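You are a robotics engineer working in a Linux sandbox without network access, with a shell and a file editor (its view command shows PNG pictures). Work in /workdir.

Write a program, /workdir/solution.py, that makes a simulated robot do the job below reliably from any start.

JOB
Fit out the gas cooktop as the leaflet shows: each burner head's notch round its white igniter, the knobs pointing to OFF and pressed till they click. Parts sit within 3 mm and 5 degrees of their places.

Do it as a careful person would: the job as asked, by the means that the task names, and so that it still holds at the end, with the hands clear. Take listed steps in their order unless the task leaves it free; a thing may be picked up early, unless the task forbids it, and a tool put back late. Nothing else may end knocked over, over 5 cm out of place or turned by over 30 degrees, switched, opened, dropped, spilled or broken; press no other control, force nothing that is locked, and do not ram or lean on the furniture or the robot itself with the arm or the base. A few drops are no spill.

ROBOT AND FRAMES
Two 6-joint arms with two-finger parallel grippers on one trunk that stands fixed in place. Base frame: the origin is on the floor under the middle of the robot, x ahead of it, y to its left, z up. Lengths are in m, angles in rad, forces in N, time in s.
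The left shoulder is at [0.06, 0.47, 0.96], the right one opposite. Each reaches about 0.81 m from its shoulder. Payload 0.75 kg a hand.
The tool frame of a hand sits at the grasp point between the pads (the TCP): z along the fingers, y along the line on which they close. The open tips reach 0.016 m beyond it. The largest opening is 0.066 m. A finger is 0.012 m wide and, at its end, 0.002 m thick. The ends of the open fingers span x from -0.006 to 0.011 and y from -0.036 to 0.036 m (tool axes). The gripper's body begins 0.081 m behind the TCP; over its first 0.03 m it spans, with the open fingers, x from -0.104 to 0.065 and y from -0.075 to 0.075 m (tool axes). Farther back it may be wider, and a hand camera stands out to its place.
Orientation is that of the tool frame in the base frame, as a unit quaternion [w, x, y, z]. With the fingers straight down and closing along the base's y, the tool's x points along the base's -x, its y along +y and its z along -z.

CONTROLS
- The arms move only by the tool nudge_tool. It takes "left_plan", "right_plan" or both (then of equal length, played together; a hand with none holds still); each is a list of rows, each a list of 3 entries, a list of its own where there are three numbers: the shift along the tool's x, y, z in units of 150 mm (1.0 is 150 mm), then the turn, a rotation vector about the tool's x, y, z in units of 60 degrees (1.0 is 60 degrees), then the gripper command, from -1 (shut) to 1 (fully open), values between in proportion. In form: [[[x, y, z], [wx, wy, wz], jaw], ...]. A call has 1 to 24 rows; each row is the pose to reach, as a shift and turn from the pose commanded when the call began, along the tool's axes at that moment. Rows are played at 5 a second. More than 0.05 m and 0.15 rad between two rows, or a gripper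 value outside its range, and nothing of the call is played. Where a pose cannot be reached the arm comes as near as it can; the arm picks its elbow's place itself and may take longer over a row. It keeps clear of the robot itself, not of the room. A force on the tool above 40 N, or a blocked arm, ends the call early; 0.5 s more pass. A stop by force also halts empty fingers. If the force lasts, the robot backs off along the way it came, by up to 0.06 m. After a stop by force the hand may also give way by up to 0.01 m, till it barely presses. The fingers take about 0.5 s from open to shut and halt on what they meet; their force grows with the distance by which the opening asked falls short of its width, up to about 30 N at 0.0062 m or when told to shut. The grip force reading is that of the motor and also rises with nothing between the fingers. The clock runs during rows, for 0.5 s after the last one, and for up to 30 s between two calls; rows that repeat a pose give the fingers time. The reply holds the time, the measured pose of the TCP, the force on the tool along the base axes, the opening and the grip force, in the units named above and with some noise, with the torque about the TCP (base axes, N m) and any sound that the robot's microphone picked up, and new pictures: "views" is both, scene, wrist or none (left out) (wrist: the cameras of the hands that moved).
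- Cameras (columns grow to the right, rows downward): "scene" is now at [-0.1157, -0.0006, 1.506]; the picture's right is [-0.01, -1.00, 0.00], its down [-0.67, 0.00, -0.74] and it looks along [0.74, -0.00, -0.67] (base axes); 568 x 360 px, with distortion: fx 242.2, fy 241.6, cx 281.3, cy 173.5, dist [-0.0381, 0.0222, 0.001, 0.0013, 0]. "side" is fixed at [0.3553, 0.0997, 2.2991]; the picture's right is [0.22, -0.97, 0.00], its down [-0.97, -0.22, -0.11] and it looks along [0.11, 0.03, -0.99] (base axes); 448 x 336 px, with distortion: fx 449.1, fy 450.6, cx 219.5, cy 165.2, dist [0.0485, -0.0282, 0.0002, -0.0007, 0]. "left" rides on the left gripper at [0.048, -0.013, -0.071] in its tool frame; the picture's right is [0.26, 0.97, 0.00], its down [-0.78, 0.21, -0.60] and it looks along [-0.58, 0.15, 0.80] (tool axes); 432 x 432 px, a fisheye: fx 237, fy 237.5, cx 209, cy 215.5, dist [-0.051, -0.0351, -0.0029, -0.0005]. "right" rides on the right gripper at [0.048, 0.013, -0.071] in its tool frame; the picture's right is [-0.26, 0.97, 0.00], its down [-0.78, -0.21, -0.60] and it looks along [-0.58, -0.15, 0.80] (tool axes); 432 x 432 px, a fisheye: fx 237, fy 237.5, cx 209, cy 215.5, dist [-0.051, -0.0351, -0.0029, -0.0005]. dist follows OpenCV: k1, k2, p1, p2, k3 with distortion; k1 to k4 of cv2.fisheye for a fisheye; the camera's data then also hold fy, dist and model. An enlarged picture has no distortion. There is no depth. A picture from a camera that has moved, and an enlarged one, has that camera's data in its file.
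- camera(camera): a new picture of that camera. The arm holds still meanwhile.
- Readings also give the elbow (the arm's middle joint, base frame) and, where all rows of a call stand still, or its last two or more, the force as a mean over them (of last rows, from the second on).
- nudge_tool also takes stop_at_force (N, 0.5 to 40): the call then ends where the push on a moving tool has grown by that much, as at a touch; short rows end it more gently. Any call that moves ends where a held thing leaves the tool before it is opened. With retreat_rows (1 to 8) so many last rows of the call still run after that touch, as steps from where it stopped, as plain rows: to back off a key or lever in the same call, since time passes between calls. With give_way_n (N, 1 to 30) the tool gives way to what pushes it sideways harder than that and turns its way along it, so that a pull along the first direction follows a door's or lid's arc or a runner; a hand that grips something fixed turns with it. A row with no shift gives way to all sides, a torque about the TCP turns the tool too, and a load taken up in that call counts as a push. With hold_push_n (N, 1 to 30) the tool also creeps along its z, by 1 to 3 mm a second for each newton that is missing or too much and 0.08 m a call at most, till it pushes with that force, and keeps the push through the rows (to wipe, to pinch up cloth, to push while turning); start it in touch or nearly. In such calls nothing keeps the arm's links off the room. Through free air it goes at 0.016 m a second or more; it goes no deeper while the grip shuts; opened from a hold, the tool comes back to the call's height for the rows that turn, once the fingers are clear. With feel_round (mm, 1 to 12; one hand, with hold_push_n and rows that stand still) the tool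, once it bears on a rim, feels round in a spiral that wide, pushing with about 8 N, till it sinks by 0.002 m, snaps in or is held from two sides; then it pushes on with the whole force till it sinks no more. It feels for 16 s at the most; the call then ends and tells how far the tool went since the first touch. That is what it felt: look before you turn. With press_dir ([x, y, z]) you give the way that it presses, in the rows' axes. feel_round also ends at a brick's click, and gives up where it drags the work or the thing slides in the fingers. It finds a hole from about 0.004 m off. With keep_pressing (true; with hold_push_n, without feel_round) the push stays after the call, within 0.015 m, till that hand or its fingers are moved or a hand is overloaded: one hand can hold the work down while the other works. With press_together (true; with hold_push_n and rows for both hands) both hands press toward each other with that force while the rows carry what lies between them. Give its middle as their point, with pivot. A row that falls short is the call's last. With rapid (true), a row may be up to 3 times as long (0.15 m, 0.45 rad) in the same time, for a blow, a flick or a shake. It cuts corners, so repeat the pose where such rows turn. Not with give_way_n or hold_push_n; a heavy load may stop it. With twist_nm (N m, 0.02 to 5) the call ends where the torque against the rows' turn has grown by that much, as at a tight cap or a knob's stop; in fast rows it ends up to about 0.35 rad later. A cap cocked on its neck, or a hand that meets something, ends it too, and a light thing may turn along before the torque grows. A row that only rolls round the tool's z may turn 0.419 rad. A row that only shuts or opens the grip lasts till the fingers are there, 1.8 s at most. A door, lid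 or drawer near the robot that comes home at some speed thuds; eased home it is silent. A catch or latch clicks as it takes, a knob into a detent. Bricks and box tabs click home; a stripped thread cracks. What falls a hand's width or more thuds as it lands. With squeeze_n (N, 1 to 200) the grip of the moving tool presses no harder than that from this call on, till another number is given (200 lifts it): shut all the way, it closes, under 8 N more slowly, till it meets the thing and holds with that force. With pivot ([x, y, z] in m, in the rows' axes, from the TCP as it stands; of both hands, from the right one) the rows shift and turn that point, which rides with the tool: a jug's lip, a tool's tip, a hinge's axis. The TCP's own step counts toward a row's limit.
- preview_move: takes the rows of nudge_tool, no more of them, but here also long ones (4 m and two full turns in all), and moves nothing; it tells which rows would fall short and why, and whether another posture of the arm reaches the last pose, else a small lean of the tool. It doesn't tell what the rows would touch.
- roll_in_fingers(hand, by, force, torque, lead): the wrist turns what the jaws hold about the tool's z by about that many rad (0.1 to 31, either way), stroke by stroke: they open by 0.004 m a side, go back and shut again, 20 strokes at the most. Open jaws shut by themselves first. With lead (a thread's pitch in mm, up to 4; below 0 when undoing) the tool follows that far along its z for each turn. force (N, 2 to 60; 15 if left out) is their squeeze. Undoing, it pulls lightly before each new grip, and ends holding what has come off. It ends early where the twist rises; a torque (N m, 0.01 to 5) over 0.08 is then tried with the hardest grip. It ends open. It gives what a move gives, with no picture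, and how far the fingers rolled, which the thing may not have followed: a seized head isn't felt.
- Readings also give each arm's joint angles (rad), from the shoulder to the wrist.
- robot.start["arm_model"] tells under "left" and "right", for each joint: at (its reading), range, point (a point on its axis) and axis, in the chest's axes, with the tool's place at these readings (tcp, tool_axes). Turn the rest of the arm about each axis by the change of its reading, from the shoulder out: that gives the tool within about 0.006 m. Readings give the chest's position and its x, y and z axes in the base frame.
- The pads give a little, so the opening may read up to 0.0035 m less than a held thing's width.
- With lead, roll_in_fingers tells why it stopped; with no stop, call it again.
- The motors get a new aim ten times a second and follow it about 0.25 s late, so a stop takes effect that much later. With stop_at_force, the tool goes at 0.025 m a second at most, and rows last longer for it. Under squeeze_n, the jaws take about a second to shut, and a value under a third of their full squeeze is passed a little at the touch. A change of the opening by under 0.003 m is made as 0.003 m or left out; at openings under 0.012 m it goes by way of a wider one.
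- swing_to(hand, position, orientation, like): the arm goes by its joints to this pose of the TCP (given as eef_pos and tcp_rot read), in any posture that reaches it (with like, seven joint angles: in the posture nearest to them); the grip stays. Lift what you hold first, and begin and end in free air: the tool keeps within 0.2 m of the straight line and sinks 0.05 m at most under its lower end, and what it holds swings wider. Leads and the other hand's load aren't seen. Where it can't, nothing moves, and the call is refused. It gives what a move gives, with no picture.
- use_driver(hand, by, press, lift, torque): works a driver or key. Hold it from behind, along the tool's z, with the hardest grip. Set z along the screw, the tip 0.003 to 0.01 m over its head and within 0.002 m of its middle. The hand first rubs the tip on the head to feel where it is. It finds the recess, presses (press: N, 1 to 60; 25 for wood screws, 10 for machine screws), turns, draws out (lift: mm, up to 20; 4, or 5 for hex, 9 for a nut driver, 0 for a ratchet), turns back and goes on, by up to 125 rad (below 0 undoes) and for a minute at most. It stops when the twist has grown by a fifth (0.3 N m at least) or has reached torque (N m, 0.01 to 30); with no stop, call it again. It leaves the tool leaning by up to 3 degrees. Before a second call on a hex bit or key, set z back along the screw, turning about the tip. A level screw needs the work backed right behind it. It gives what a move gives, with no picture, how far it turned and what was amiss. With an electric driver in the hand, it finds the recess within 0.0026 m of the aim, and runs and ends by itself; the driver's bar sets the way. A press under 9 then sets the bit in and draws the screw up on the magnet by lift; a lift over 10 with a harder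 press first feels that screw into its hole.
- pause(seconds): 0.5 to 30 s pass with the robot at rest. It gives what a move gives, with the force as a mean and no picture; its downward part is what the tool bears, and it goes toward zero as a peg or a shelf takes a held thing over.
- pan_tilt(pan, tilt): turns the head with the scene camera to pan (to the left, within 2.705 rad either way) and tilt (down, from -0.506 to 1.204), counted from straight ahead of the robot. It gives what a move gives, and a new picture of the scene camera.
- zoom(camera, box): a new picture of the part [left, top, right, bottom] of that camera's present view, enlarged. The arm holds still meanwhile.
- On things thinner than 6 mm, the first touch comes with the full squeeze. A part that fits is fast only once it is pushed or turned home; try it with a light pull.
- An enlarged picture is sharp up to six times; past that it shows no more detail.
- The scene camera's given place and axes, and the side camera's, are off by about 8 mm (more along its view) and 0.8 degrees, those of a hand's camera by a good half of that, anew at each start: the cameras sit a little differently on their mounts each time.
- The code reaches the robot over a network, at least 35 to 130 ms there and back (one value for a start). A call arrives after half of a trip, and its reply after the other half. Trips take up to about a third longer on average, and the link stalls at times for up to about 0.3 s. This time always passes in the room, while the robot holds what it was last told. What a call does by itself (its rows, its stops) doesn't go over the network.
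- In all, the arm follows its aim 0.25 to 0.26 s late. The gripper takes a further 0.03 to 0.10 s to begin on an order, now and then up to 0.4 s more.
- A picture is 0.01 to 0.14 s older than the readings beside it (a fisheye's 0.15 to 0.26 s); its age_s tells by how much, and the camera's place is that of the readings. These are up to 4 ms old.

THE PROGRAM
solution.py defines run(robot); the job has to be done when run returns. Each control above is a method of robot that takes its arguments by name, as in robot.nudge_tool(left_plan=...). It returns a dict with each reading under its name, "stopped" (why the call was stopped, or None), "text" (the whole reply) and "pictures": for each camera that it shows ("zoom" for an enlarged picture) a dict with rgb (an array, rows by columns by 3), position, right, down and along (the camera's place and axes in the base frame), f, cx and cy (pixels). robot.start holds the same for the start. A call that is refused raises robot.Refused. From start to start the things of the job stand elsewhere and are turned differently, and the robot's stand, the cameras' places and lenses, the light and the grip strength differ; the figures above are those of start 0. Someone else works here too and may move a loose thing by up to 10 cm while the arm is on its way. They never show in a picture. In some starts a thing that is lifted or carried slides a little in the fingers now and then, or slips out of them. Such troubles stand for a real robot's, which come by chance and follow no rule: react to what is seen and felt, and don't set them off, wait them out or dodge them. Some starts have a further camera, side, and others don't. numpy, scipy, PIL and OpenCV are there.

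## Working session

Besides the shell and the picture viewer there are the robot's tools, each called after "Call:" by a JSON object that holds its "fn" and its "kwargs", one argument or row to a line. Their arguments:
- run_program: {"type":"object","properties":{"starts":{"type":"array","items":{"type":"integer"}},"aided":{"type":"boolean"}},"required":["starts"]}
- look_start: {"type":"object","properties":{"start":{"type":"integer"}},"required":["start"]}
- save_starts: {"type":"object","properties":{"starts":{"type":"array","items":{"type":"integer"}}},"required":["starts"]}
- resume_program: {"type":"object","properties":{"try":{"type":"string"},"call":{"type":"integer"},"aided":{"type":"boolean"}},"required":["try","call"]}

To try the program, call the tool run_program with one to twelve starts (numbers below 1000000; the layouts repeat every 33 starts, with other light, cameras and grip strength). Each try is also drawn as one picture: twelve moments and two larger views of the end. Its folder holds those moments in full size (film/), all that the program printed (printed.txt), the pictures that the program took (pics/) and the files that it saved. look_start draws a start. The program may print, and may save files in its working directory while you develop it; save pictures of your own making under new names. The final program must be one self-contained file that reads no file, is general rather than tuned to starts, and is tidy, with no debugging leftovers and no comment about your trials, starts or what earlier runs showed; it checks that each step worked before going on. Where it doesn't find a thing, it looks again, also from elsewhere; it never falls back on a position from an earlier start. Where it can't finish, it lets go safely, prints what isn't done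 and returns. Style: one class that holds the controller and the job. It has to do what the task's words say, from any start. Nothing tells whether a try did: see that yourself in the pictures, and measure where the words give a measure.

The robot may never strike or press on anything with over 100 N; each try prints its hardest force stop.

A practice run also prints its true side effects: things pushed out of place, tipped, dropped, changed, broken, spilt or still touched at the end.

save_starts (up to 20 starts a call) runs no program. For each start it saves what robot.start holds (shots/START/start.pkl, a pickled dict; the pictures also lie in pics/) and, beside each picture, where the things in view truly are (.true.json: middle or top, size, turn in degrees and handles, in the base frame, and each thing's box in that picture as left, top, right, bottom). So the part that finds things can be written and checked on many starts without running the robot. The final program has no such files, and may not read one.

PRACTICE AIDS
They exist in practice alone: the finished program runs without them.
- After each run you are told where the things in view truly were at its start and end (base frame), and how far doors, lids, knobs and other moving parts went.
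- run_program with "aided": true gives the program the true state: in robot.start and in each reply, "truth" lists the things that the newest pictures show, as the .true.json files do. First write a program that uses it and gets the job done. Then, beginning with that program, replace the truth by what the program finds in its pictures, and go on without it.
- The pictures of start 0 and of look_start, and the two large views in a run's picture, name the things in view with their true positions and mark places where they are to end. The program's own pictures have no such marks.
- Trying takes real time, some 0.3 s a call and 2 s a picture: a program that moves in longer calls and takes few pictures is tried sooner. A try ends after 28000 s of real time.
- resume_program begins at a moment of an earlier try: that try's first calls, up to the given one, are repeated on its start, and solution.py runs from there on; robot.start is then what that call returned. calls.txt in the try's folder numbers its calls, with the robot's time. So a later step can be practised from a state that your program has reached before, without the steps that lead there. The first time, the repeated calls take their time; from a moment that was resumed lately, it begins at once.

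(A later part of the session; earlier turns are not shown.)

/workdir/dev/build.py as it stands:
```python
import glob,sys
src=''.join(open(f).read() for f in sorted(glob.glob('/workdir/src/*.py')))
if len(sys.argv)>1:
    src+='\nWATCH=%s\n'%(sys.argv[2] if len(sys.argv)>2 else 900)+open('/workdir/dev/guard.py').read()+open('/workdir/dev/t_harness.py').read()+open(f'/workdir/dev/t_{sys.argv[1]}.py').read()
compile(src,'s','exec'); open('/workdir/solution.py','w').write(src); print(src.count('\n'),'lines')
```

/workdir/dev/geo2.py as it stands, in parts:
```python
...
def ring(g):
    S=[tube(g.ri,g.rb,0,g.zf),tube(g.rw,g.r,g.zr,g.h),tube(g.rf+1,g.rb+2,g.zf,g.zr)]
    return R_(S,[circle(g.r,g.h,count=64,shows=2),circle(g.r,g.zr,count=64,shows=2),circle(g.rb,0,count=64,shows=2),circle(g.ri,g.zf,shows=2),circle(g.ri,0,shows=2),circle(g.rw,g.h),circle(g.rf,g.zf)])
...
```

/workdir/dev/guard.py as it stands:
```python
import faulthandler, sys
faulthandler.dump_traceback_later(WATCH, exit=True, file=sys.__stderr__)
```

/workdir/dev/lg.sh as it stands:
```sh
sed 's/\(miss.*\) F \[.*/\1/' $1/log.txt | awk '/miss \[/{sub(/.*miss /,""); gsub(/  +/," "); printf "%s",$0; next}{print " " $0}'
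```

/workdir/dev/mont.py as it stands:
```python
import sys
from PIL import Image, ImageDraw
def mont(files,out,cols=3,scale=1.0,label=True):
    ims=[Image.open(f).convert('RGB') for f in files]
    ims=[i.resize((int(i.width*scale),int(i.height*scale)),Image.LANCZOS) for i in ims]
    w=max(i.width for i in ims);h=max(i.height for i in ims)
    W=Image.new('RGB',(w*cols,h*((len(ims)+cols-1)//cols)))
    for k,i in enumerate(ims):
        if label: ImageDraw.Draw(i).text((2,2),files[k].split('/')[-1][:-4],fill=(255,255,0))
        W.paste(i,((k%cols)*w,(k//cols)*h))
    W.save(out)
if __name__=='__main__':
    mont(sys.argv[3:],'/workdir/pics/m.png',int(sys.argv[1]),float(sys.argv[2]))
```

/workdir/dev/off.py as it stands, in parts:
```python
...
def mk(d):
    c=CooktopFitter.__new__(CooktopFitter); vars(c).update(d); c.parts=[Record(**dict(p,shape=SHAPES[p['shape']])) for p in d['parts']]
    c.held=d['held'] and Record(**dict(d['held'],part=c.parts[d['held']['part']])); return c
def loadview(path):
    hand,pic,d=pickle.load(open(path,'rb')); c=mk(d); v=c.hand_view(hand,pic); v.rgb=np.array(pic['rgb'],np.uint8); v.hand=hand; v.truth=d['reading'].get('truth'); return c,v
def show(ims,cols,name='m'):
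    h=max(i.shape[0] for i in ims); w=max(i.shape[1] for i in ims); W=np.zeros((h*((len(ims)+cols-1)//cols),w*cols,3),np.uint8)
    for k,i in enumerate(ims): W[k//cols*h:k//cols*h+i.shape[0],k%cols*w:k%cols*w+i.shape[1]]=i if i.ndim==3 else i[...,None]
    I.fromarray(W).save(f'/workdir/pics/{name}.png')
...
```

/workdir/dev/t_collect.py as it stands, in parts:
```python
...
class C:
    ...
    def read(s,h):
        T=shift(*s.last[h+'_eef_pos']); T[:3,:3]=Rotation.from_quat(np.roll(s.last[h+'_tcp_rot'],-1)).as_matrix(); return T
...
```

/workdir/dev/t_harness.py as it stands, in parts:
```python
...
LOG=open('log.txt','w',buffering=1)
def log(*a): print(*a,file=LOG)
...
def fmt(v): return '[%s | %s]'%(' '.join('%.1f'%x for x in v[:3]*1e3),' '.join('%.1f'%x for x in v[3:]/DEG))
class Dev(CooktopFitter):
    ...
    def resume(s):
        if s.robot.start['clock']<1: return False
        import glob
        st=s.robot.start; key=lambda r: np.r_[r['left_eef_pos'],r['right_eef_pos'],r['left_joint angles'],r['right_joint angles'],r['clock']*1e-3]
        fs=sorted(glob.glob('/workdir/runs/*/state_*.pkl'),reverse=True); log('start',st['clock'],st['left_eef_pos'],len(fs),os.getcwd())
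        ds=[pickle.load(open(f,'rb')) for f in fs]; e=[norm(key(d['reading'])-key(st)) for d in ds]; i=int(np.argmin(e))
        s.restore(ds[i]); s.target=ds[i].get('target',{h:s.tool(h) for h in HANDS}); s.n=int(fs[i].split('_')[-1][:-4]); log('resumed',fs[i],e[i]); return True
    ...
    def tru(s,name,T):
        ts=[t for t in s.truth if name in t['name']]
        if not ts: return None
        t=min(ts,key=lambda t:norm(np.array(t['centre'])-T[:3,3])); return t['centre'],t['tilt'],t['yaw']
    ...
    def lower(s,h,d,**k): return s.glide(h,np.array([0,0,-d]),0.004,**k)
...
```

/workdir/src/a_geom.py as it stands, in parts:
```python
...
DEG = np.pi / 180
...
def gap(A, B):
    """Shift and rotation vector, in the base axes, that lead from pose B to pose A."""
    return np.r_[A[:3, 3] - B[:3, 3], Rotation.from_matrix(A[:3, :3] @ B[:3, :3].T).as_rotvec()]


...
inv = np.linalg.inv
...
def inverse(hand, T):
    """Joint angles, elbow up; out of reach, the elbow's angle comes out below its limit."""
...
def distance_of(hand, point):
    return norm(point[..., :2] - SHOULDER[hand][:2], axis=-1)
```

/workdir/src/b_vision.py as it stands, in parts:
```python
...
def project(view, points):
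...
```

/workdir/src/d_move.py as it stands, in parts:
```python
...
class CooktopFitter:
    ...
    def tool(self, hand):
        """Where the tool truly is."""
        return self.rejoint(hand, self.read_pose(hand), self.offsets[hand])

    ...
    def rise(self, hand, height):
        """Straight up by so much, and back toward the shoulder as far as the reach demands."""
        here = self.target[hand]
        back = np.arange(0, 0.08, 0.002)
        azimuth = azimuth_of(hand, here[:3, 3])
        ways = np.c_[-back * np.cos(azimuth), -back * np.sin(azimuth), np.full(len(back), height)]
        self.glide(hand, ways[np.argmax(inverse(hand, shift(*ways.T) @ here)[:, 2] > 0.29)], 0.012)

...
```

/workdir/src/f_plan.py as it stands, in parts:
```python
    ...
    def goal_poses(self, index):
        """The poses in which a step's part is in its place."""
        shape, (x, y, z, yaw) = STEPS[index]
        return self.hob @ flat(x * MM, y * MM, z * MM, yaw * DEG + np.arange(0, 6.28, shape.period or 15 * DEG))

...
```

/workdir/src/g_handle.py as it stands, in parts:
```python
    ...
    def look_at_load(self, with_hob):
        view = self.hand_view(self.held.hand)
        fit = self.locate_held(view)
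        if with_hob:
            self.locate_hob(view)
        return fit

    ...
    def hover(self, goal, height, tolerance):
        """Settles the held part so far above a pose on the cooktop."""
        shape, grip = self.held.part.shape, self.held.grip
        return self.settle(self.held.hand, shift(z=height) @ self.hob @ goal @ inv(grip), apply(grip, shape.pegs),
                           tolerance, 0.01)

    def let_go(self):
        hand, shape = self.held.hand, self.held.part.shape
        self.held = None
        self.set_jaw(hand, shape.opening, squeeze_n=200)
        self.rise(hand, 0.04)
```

Call:
{"fn": "resume_program", "kwargs": {
  "try": "012_start0",
  "call": 31,
  "aided": true
}}

```text
start 0: the program ran to its end; ended at 249 s after 129 calls; force stops 0; side effects: none; picture: runs/022_start0/film.png
truly, at the start (base frame, m): gas cooktop middle [0.57, 0.16, 0.777], turned -90.0 degrees; drip ring middle [0.449, 0.623, 0.747], turned -31.0 degrees; large burner head middle [0.376, -0.051, 0.752], turned 12.0 degrees; large burner cap middle [0.372, 0.239, 0.747], turned -180.0 degrees; burner grate middle [0.647, 0.569, 0.765], turned -84.0 degrees; knob bezel middle [0.368, 0.464, 0.744], turned -73.0 degrees; drip ring middle [0.436, -0.292, 0.747], turned 1.0 degrees; small burner head middle [0.372, 0.353, 0.752], turned 156.0 degrees; small burner cap middle [0.372, 0.059, 0.747], turned -93.0 degrees; burner grate middle [0.66, -0.257, 0.765], turned 43.0 degrees; knob bezel middle [0.462, -0.168, 0.744], turned -98.0 degrees; control knob middle [0.46, 0.458, 0.752], turned -98.0 degrees; control knob middle [0.366, 0.156, 0.752], turned 108.0 degrees
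truly, at the end (base frame, m): gas cooktop middle [0.57, 0.16, 0.777], turned -90.0 degrees; drip ring middle [0.599, 0.278, 0.793], turned -104.0 degrees; large burner head middle [0.598, 0.278, 0.804], turned -90.0 degrees; large burner cap middle [0.598, 0.278, 0.817], turned 90.0 degrees; burner grate middle [0.598, 0.278, 0.811], turned -90.0 degrees; knob bezel middle [0.47, 0.205, 0.79], turned -102.0 degrees; drip ring middle [0.436, -0.292, 0.747], turned 1.0 degrees; small burner head middle [0.372, 0.353, 0.752], turned 156.0 degrees; small burner cap middle [0.372, 0.059, 0.747], turned -93.0 degrees; burner grate middle [0.66, -0.257, 0.765], turned 43.0 degrees; knob bezel middle [0.462, -0.168, 0.744], turned -98.0 degrees; control knob middle [0.47, 0.205, 0.808], turned -91.0 degrees; control knob middle [0.366, 0.156, 0.752], turned 108.0 degrees; leaflet middle [0.839, 0.211, 0.873], turned -87.0 degrees
```

```bash
cd /workdir && sh dev/lg.sh runs/022_start0
```

```text
 start 72.6 [0.2968, 0.5996, 1.0482] 17 /workdir/runs/022_start0
 resumed /workdir/runs/012_start0/state_31.pkl 0.0003162277660168558
 PLAN 0 drip ring left lean 27 cost 1.6 True
 33  part drip ring [-1.1 -0.5 -0.8 | -0.2 0.0 -0.0] sup 0.71 96
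[-0.6 -0.2 0.8] 35  part drip ring [-0.3 -0.5 -1.0 | -0.2 0.1 -0.0] sup 0.71 90
[-0.6 -1.3 0.8][1.2 0.5 1.1] opening 0.0016
 40  held [1.2 0.7 -1.6 | -1.2 0.7 0.3] sup 0.76 78 tilt 1.1 op 0.0016
 42  held [-0.1 -0.3 -0.4 | -0.3 -0.3 -0.2] sup 0.65 67 tilt 0.4 op 0.0016
 42  hob [-0.7 0.4 -0.5 | -0.0 0.0 0.1] sup 0.97 66
[-0.5 1.1 -0.5] 44  held [-0.0 0.0 -0.0 | -0.2 -0.1 -0.0] sup 0.69 71 tilt 0.3 op 0.0016
 44  hob [0.3 0.2 -0.8 | -0.0 0.0 0.1] sup 0.95 52
 === MARK 44 brought t 90.4 cpu 1
[-1. -0.3 -0.6][ 0.1 -1.3 -0.1][ 0.7 0.3 -0.4] 50  held [1.2 0.9 0.3 | -0.7 0.2 0.1] sup 0.68 57 tilt 0.8 op 0.0016
 50  hob [0.6 0.6 0.4 | -0.0 0.0 -0.1] sup 0.93 34
 TRIAL drip ring [-2.1 -1.7 8.6 | 0.0 -0.2 -0.0] -> [-0.2 -1.7 0.8 | -0.0 -0.1 0.0] vis [-0.7 -0.7 0.9 | 0.5 -0.6 0.1] F [-15.9, 6.6, 6.5] ([0.599, 0.278, 0.794], 1, -104.0)
 53  hob [-0.2 0.1 -0.1 | 0.3 -0.0 -0.0] sup 0.90 102
 53  part drip ring [-0.9 -0.6 2.0 | 0.4 0.3 0.0] sup 0.75 84
 END ([0.599, 0.278, 0.793], 0, -104.0)
 === MARK 53 done t 101.0 cpu 1
 PLAN 2 large burner head left lean 9 cost 3.9 True
 55  part large burner head [4.1 1.2 -2.0 | 0.0 0.0 -0.8] sup 0.88 166
[ 0.4 -0.2 0.4] 57  part large burner head [-0.3 0.3 -1.2 | 0.0 0.0 0.1] sup 0.83 157
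[0.8 0.7 0.3] opening 0.0593
 61  held [-0.4 -0.1 0.4 | -0.3 0.2 0.3] sup 0.79 138 tilt 1.2 op 0.0593
 64  held [-0.1 0.0 0.3 | -0.1 -0.3 -0.2] sup 0.87 153 tilt 0.2 op 0.0593
 64  hob [-1.2 -2.2 1.3 | -0.2 -0.0 -0.2] sup 0.93 170
[-0.4 -0.6 -0.7] 66  held [0.0 -0.0 -0.0 | 0.0 0.0 -0.0] sup 0.84 147 tilt 0.1 op 0.0593
 66  hob [-0.1 0.2 0.8 | -0.2 0.1 0.1] sup 0.93 167
 === MARK 66 brought t 120.0 cpu 2
[ 1.1 0.7 -0.3][-0.5 0.6 -1.4][-0.8 0.9 -1.6][1.2 0.1 1. ][-0. -0.6 -0.3] 73  held [0.1 0.0 -0.3 | -0.1 -0.3 0.3] sup 0.81 142 tilt 0.3 op 0.0593
 73  hob [0.2 -0.0 1.1 | -0.2 0.1 -0.1] sup 0.93 125
 TRIAL large burner head [-0.0 -0.6 13.3 | -0.3 -0.1 0.2] -> [0.7 1.4 2.2 | 0.0 0.2 -0.2] vis [0.4 1.6 2.5 | -0.3 0.2 -0.4] F [-7.5, 3.5, 5.6] ([0.598, 0.277, 0.804], 0, -91.0)
 76  hob [0.7 -0.5 2.5 | -0.2 -0.1 -0.2] sup 0.96 216
 76  part large burner head [0.1 1.2 4.6 | -0.9 0.1 -0.4] sup 0.87 163
 END ([0.598, 0.278, 0.804], 0, -91.0)
 === MARK 76 done t 133.2 cpu 2
 PLAN 4 large burner cap left lean 9 cost 1.8 True
 79  part large burner cap [-0.6 1.3 0.2 | 0.0 -0.1 0.0] sup 0.73 49
[ 1.3 -0.6 2.2] 81  part large burner cap [0.1 2.3 -1.7 | -0.1 -0.0 -0.0] sup 0.69 46
[ 0.8 -0.8 2.3] opening 0.0593
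 85  held [1.3 0.4 -2.1 | -0.0 -0.9 -0.0] sup 0.96 51 tilt 1.6 op 0.0593
 88  held [-1.2 -0.4 1.1 | -1.1 2.4 0.1] sup 0.82 44 tilt 3.1 op 0.0593
 88  hob [1.0 1.7 0.1 | -0.0 -0.0 0.3] sup 0.96 43
[-0.2 1.3 -1.7] 90  held [0.1 -0.1 -0.5 | 0.4 0.8 -0.1] sup 0.80 42 tilt 1.1 op 0.0593
 90  hob [0.7 0.2 -0.1 | 0.0 -0.0 -0.1] sup 0.98 28
 === MARK 90 brought t 158.2 cpu 2
[ 0.5 0.7 -1.2][-0.3 0.2 -1.9] 94  held [-0.1 0.2 -0.1 | -0.7 1.2 0.1] sup 0.91 54 tilt 1.1 op 0.0593
 94  hob [-0.4 -0.6 0.7 | -0.0 0.1 0.4] sup 0.95 22
 TRIAL large burner cap [-0.3 0.2 8.7 | -0.1 0.1 0.1] -> [1.2 -0.6 3.6 | -0.3 -0.2 0.1] vis [2.4 -0.0 3.8 | 0.7 0.8 -0.3] F [2.2, -1.0, 6.9] ([0.598, 0.278, 0.817], 1, 90.0)
 97  hob [-0.8 -0.4 0.4 | 0.1 -0.1 0.1] sup 0.95 55
 97  part large burner cap [1.4 -0.4 3.4 | 3.3 0.9 0.0] sup 0.72 47
 END ([0.598, 0.278, 0.817], 0, 90.0)
 === MARK 97 done t 165.7 cpu 2
 PLAN 6 grate left lean 9 cost 1.5 True
 99  part grate [0.2 0.8 -1.3 | 0.1 -0.1 0.3] sup 0.97 117
[0.2 0.4 0.3] 101  part grate [-0.0 0.2 0.2 | 0.1 -0.1 -0.1] sup 0.96 96
[0.6 0.1 0.1] opening 0.0067
 105  held [-0.5 0.2 -0.4 | -0.1 -0.7 -0.2] sup 0.94 63 tilt 1.1 op 0.0067
 107  held [0.2 0.2 0.0 | 0.2 0.2 -0.0] sup 0.88 59 tilt 1.4 op 0.0067
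 107  hob [0.2 0.2 0.2 | -0.0 0.1 0.2] sup 1.00 15
[-4.3 -1. -8.9][-0.4 0.6 -3.6] 110  held [0.3 -0.1 0.2 | 0.0 0.3 -0.0] sup 0.84 56 tilt 0.5 op 0.0067
 110  hob [-0.3 0.3 0.3 | -0.1 0.1 -0.1] sup 1.00 34
 === MARK 110 brought t 184.0 cpu 3
[-1.8 0.2 -4.6][-1.4 0.5 -5.2][-1.5 0.2 -5.5][-1. 1. -4.][-1.9 -0.7 -2.3][-1. 0.4 -3.4] 118  held [0.2 -0.1 0.2 | -0.3 0.2 0.0] sup 0.81 54 tilt 0.7 op 0.0067
 118  hob [0.3 0.3 0.3 | -0.1 0.1 0.0] sup 0.75 16
 TRIAL grate [-0.7 0.7 5.0 | 0.2 0.4 -0.2] -> [-0.4 0.1 1.2 | 0.1 0.3 -0.3] vis [-0.8 -0.3 1.0 | 0.4 0.5 -0.3] F [0.5, -0.3, -0.1] ([0.598, 0.278, 0.812], 1, -90.0)
 121  hob [0.3 -0.2 1.1 | 0.0 -0.0 -0.0] sup 0.92 45
 121  part grate [-0.3 -0.3 0.9 | 0.3 -0.0 -0.3] sup 0.76 93
 END ([0.598, 0.278, 0.811], 0, -90.0)
 === MARK 121 done t 198.7 cpu 3
 PLAN 8 bezel left lean 0 cost 1.5 True
 123  part bezel [-0.3 -0.8 1.1 | 0.0 -0.0 -0.0] sup 0.76 80
[ 0.8 -2.5 0.7][0.7 1.2 0.2] 126  part bezel [0.2 0.1 -1.4 | 0.0 0.0 -0.0] sup 0.77 80
[ 0.3 -0.8 1.4] opening 0.0474
 130  held [-0.5 -0.1 -0.1 | -0.9 0.1 -0.0] sup 0.68 64 tilt 0.9 op 0.0474
 132  held [0.3 -0.1 -0.4 | -0.3 0.7 -0.0] sup 0.72 67 tilt 0.9 op 0.0474
 132  hob [0.8 -0.4 -0.3 | 0.1 0.0 -0.0] sup 0.88 70
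[ 1.7 -0.4 1.3] 134  held [0.0 0.0 -0.0 | -0.0 -0.1 0.0] sup 0.70 65 tilt 0.2 op 0.0474
 134  hob [0.0 0.3 -0.1 | 0.1 0.1 0.1] sup 0.81 63
 === MARK 134 brought t 217.4 cpu 4
[ 1. -1. 1.1][-0.3 -0.1 0.2] 138  held [0.2 0.3 0.9 | 0.3 7.8 -0.2] sup 0.83 71 tilt 7.2 op 0.0474
 138  hob [-0.1 0.1 0.4 | 0.0 -0.1 -0.1] sup 0.73 71
 TRIAL bezel [-0.3 -0.1 9.2 | 0.2 -0.1 -0.1] -> [1.4 -1.0 4.3 | -0.2 -0.6 -0.2] vis [1.3 -1.0 3.3 | 3.4 6.4 -0.0] F [0.5, 0.9, 8.5] ([0.472, 0.204, 0.794], 9, -102.0)
 141  hob [-0.3 0.0 1.6 | 0.1 -0.1 -0.1] sup 0.82 132
 141  part bezel [-0.4 0.0 3.1 | -0.4 -1.1 -0.0] sup 0.74 76
 END ([0.47, 0.205, 0.79], 0, -102.0)
 === MARK 141 done t 225.1 cpu 5
 PLAN 10 knob left lean 0 cost 1.1 True
 143  part knob [-0.4 -1.1 -0.5 | -0.0 -0.1 0.8] sup 0.82 60
[ 1.4 -0.7 0.1] 145  part knob [0.0 0.2 -0.3 | -0.0 -0.1 -0.1] sup 0.89 66
[ 0.3 -0.6 0.6] opening 0.035
 149  held [0.3 0.2 -0.4 | -0.2 -0.1 0.5] sup 0.81 47 tilt 0.3 op 0.035
 151  held [0.2 -0.0 -0.1 | 0.1 0.3 0.1] sup 0.80 46 tilt 0.7 op 0.035
 151  hob [0.1 0.7 0.0 | -0.1 0.0 -0.0] sup 0.86 79
[ 0.3 -2.4 0.9][0.3 0.9 0. ] 154  held [-0.0 -0.0 0.0 | 0.1 0.0 0.0] sup 0.79 46 tilt 0.2 op 0.035
 154  hob [-0.2 -0.3 -0.2 | -0.1 0.0 -0.1] sup 0.83 74
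 === MARK 154 brought t 242.7 cpu 5
[0.5 0. 0.8] 157  held [0.1 -0.1 -0.0 | 0.1 0.2 -0.1] sup 0.92 54 tilt 0.3 op 0.035
 157  hob [0.3 0.2 0.3 | 0.1 -0.1 0.1] sup 0.79 82
 TRIAL knob [0.5 0.0 24.8 | -0.3 -0.2 0.1] -> [0.4 -0.4 2.7 | -0.2 -0.1 0.2] vis [0.0 -0.5 2.8 | -0.3 0.1 0.3] F [1.4, -1.2, 9.2] ([0.47, 0.205, 0.79], 0, -102.0)
 160  hob [-0.1 -0.3 0.7 | 0.1 -0.0 0.1] sup 0.83 98
 160  part knob [-0.8 -0.1 3.4 | 0.4 1.0 -1.0] sup 0.98 70
 END ([0.47, 0.205, 0.79], 0, -102.0)
 === MARK 160 done t 249.2 cpu 5
```

```bash
cd /workdir && python3 dev/mont.py 4 0.75 runs/022_start0/fit_00{66,76,81,85,90,97}.png runs/022_start0/fit_01{10,21,34,41,54,60}.png
```

```text
(no output)
```

View /workdir/pics/m.png

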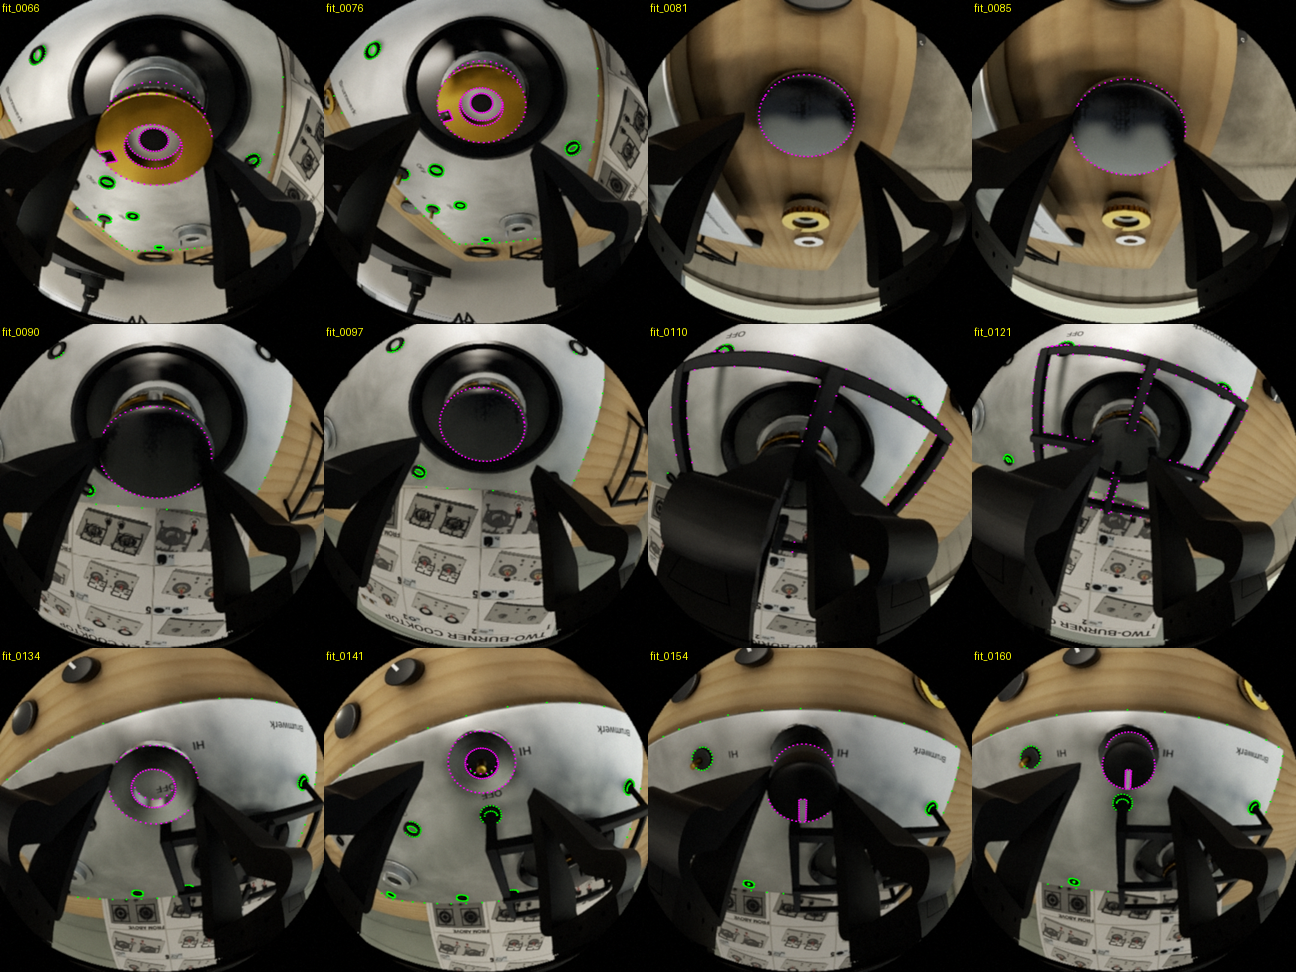

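```bash
cd /workdir
cat > dev/t_a.py <<'E'
def run(robot):
    s=Dev(robot); s.resume(); h=s.held.hand; goal=inv(s.hob)@s.goal_poses(10)[0]
    try:
        s.hover(goal,0.024,0.0007); a=gap(s.tool(h)@s.held.grip,s.hob@goal); s.lower(h,a[2])
        for k in range(9):
            r=s.lower(h,0.003); log(k,fmt(gap(s.tool(h)@s.held.grip,s.hob@goal)),'F',r[h+'_wrist_force'],[(k,v) for k,v in r.items() if 'sound' in k or 'hear' in k])
            if k%2==0:
                g=s.held.grip; s.look_at_load(False); s.held.grip=g; log(s.tru('control knob',s.hob@goal))
        s.rise(h,0.025); s.let_go()
    except Exception: traceback.print_exc(file=LOG); print('EXC')
E
python3 dev/build.py a 550
```

```text
1208 lines
```

Call:
{"fn": "resume_program", "kwargs": {
  "try": "022_start0",
  "call": 154,
  "aided": true
}}

```text
start 0: the program ran to its end; ended at 258 s after 19 calls; force stops 0; side effects: none; picture: runs/023_start0/film.png
truly, at the start (base frame, m): gas cooktop middle [0.57, 0.16, 0.777], turned -90.0 degrees; drip ring middle [0.449, 0.623, 0.747], turned -31.0 degrees; large burner head middle [0.376, -0.051, 0.752], turned 12.0 degrees; large burner cap middle [0.372, 0.239, 0.747], turned -180.0 degrees; burner grate middle [0.647, 0.569, 0.765], turned -84.0 degrees; knob bezel middle [0.368, 0.464, 0.744], turned -73.0 degrees; drip ring middle [0.436, -0.292, 0.747], turned 1.0 degrees; small burner head middle [0.372, 0.353, 0.752], turned 156.0 degrees; small burner cap middle [0.372, 0.059, 0.747], turned -93.0 degrees; burner grate middle [0.66, -0.257, 0.765], turned 43.0 degrees; knob bezel middle [0.462, -0.168, 0.744], turned -98.0 degrees; control knob middle [0.46, 0.458, 0.752], turned -98.0 degrees; control knob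 middle [0.366, 0.156, 0.752], turned 108.0 degrees
truly, at the end (base frame, m): gas cooktop middle [0.57, 0.16, 0.777], turned -90.0 degrees; drip ring middle [0.599, 0.278, 0.793], turned -104.0 degrees; large burner head middle [0.598, 0.278, 0.804], turned -90.0 degrees; large burner cap middle [0.598, 0.278, 0.817], turned 90.0 degrees; burner grate middle [0.598, 0.278, 0.811], turned -90.0 degrees; knob bezel middle [0.471, 0.205, 0.79], turned -102.0 degrees; drip ring middle [0.436, -0.292, 0.747], turned 1.0 degrees; small burner head middle [0.372, 0.353, 0.752], turned 156.0 degrees; small burner cap middle [0.372, 0.059, 0.747], turned -93.0 degrees; burner grate middle [0.66, -0.257, 0.765], turned 43.0 degrees; knob bezel middle [0.462, -0.168, 0.744], turned -98.0 degrees; control knob middle [0.47, 0.205, 0.808], turned -90.0 degrees; control knob middle [0.366, 0.156, 0.752], turned 108.0 degrees; leaflet middle [0.839, 0.211, 0.873], turned -87.0 degrees
```

```bash
cd /workdir && sh dev/lg.sh runs/023_start0; cat > dev/r3.py <<'E'
exec(open('/workdir/dev/off.py').read())
for n in (105,107,110):
    c,v=loadview(f'runs/022_start0/view_{n}.pkl'); h=v.hand; q=inverse(h,c.target[h]); print((inverse(h,c.tool(h))-q)/DEG,c.heading[h],q/DEG,distance_of(h,c.tool(h)[:3,3]))
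E
timeout 60 python3 dev/r3.py
```

```text
 start 242.7 [0.4757, 0.2054, 0.849] 29 /workdir/runs/023_start0
 resumed /workdir/runs/022_start0/state_154.pkl 0.0004358898943540703
[0.6 0.3 0.8] 0 [0.7 -0.5 2.7 | -0.2 -0.1 0.3] F [-5.1, 5.1, 11.0] []
 158  held [0.1 -0.1 -0.1 | 0.0 0.5 -0.2] sup 0.92 54 tilt 0.4 op 0.035
 ([0.471, 0.205, 0.808], 1, -90.0)
 1 [0.8 -0.6 2.6 | -0.2 -0.1 0.3] F [-6.2, 4.8, 14.4] []
 2 [0.9 -0.6 2.5 | -0.2 -0.2 0.4] F [-2.4, 2.9, 18.7] []
 161  held [0.3 -0.1 -0.2 | 0.1 0.6 -0.1] sup 0.92 54 tilt 0.4 op 0.035
 ([0.471, 0.205, 0.808], 1, -90.0)
 162 TEXT heard: snap
 3 [1.1 -0.4 -0.2 | -0.2 -0.2 0.4] F [-3.9, 3.1, 19.2] [('heard', 'snap')]
 4 [1.9 -0.5 -2.5 | -0.3 -0.4 0.4] F [-3.9, 2.9, 19.2] []
 164  held [2.0 -0.0 -3.8 | 0.0 1.0 0.9] sup 0.93 52 tilt 0.5 op 0.035
 ([0.47, 0.205, 0.807], 0, -90.0)
 5 [2.6 -0.8 -4.2 | -0.4 -0.5 0.5] F [-2.7, 3.5, 19.7] []
 6 [3.8 -1.0 -7.2 | -0.5 -0.8 0.5] F [-4.8, 5.3, 19.2] []
 167  held [-0.9 0.5 -4.2 | -0.0 -2.4 0.4] sup 0.80 32 tilt 3.3 op 0.0347
 ([0.47, 0.205, 0.807], 0, -90.0)
 7 [4.5 -1.1 -8.0 | -0.6 -0.9 0.5] F [-5.1, 3.8, 21.5] []
 8 [4.7 -1.1 -8.0 | -0.6 -0.9 0.5] F [-6.6, 4.6, 25.4] []
 170  held [-0.8 0.4 -5.5 | 0.0 -4.2 0.7] sup 0.82 32 tilt 5.3 op 0.0345
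 ([0.47, 0.205, 0.807], 0, -90.0)
 171 TEXT heard: pop
[-0.04  1.04  0.28 -0.04  0.43  0.02] [-1.   -1.   -1.   -0.65  1.   -1.  ] [ 9.94 45.99 65.73 -0.77 59.31  4.57] 0.5612720176328883
[-0.44  0.61  0.42  0.05  0.25  0.07] [-1.  1. -1.  1.  1. -1.] [-21.65  38.3   69.78   3.13  64.08 -22.56] 0.5411938740331962
[-0.16  0.82 -0.24 -0.07  0.45 -0.32] [-1.    1.    1.   -0.22 -1.   -1.  ] [-21.61  38.61  71.06   3.57  61.47 -23.06] 0.5453841719848112
```

```bash
cd /workdir
cat > dev/r3.py <<'E'
exec(open('/workdir/dev/off.py').read())
ims=[]
for s in (0,3,5,16):
    v,d=pickle.load(open(f'runs/012_start{s}/scene_7.pkl','rb')); c=mk(pickle.load(open(f'runs/012_start{s}/state_31.pkl','rb'))); v.pose=c.scene_fix@v.pose
    X,Y=np.meshgrid(np.arange(1.0,0.15,-0.0025),np.arange(0.95,-0.6,-0.0025),indexing='ij'); u=project(v,np.stack([X,Y,X*0+0.74],-1)).astype(np.float32)
    im=cv2.remap(v.image,u[...,0],u[...,1],cv2.INTER_LINEAR).astype(np.uint8)
    for x in np.arange(0.2,1.0,0.1): im[int((1-x)/0.0025),::4]=(255,0,0)
    for y in np.arange(-0.5,1.0,0.1): im[::4,int((0.95-y)/0.0025)]=(0,0,255) if abs(y)>0.01 else (0,255,0)
    ims.append(im)
show(ims,2)
E
timeout 60 python3 dev/r3.py
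```

```text
Traceback (most recent call last):
  File "/workdir/dev/r3.py", line 4, in <module>
    v,d=pickle.load(open(f'runs/012_start{s}/scene_7.pkl','rb')); c=mk(pickle.load(open(f'runs/012_start{s}/state_31.pkl','rb'))); v.pose=c.scene_fix@v.pose
                                                                                   ~~~~^^^^^^^^^^^^^^^^^^^^^^^^^^^^^^^^^^^^^^^^
FileNotFoundError: [Errno 2] No such file or directory: 'runs/012_start5/state_31.pkl'
```

View /workdir/pics/m.png

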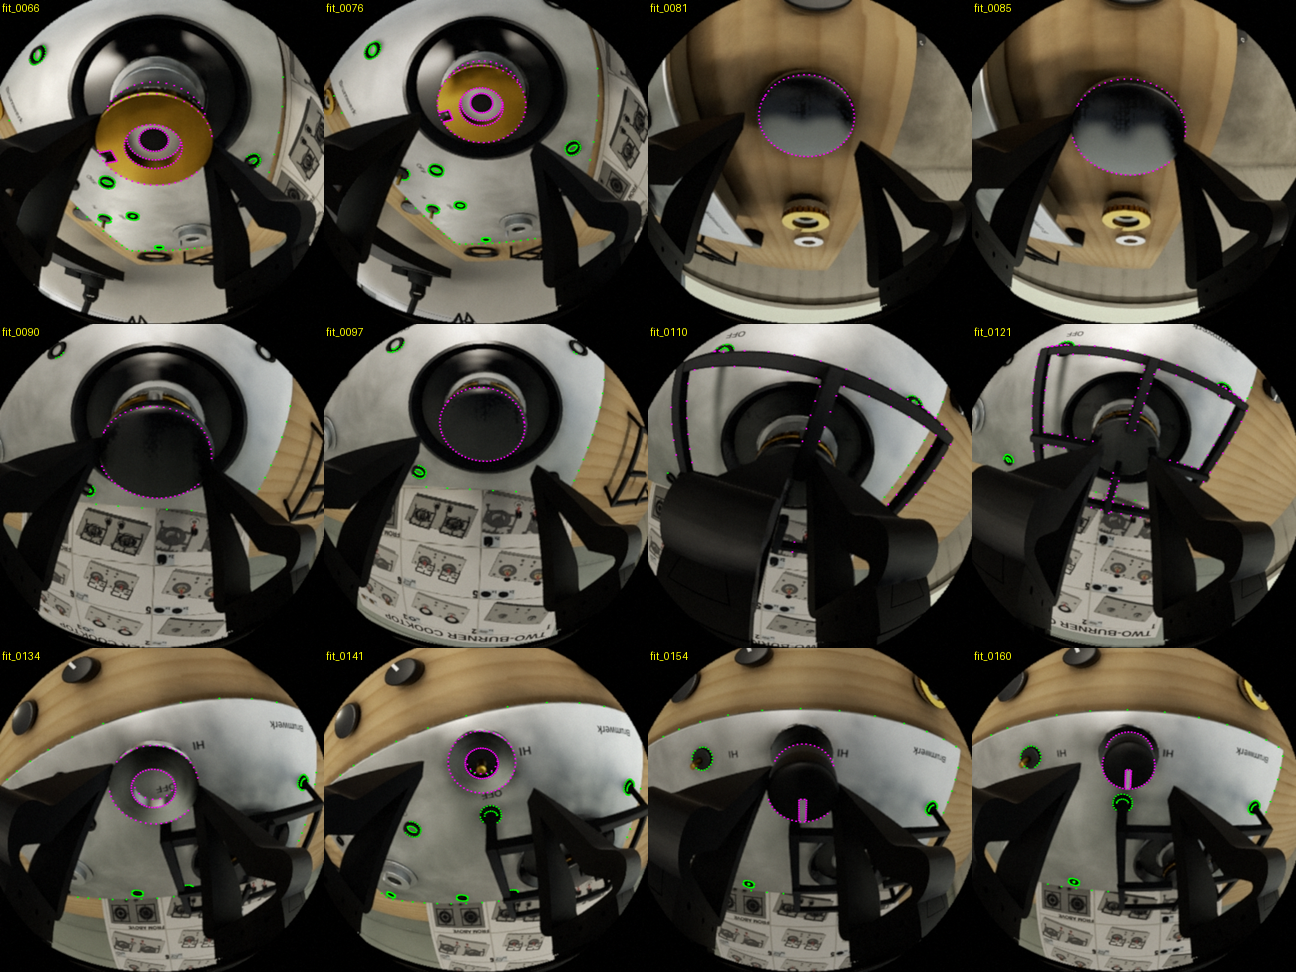

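```bash
cd /workdir && ls && ls dev src runs | head -150 && wc -l src/*.py
```

```text
dev
lay.py
pics
runs
shots
solution.py
src
start0
dev:
ba1.py
ba2.py
base0.py
build.py
cal.pkl
cal.py
fing.pkl
fing.py
fr1.py
geo.py
geo2.py
guard.py
kin1.py
kin2.py
ld.py
lg.sh
mock0.py
mont.py
off.py
plan1.py
poses.pkl
r1.py
r2.py
r3.py
reach.py
t_a.py
t_collect.py
t_fr.py
t_harness.py
t_start.py
vis0.py

runs:
002_start0
003_start0
004_start0
005_start0
006_start0
007_start0
008_start0
009_start0
010_start0
010_start12
010_start16
010_start3
010_start5
010_start6
011_start0
011_start12
011_start16
011_start3
011_start5
011_start6
012_start0
012_start16
012_start3
012_start5
013_start0
014_start0
015_start0
016_start0
017_start0
018_start0
019_start0
020_start1
020_start2
020_start7
021_start0
022_start0
023_start0

src:
a_geom.py
b_vision.py
c_parts.py
d_move.py
e_see.py
f_plan.py
g_handle.py
  145 src/a_geom.py
  200 src/b_vision.py
  163 src/c_parts.py
  159 src/d_move.py
  282 src/e_see.py
   69 src/f_plan.py
   87 src/g_handle.py
 1105 total
```

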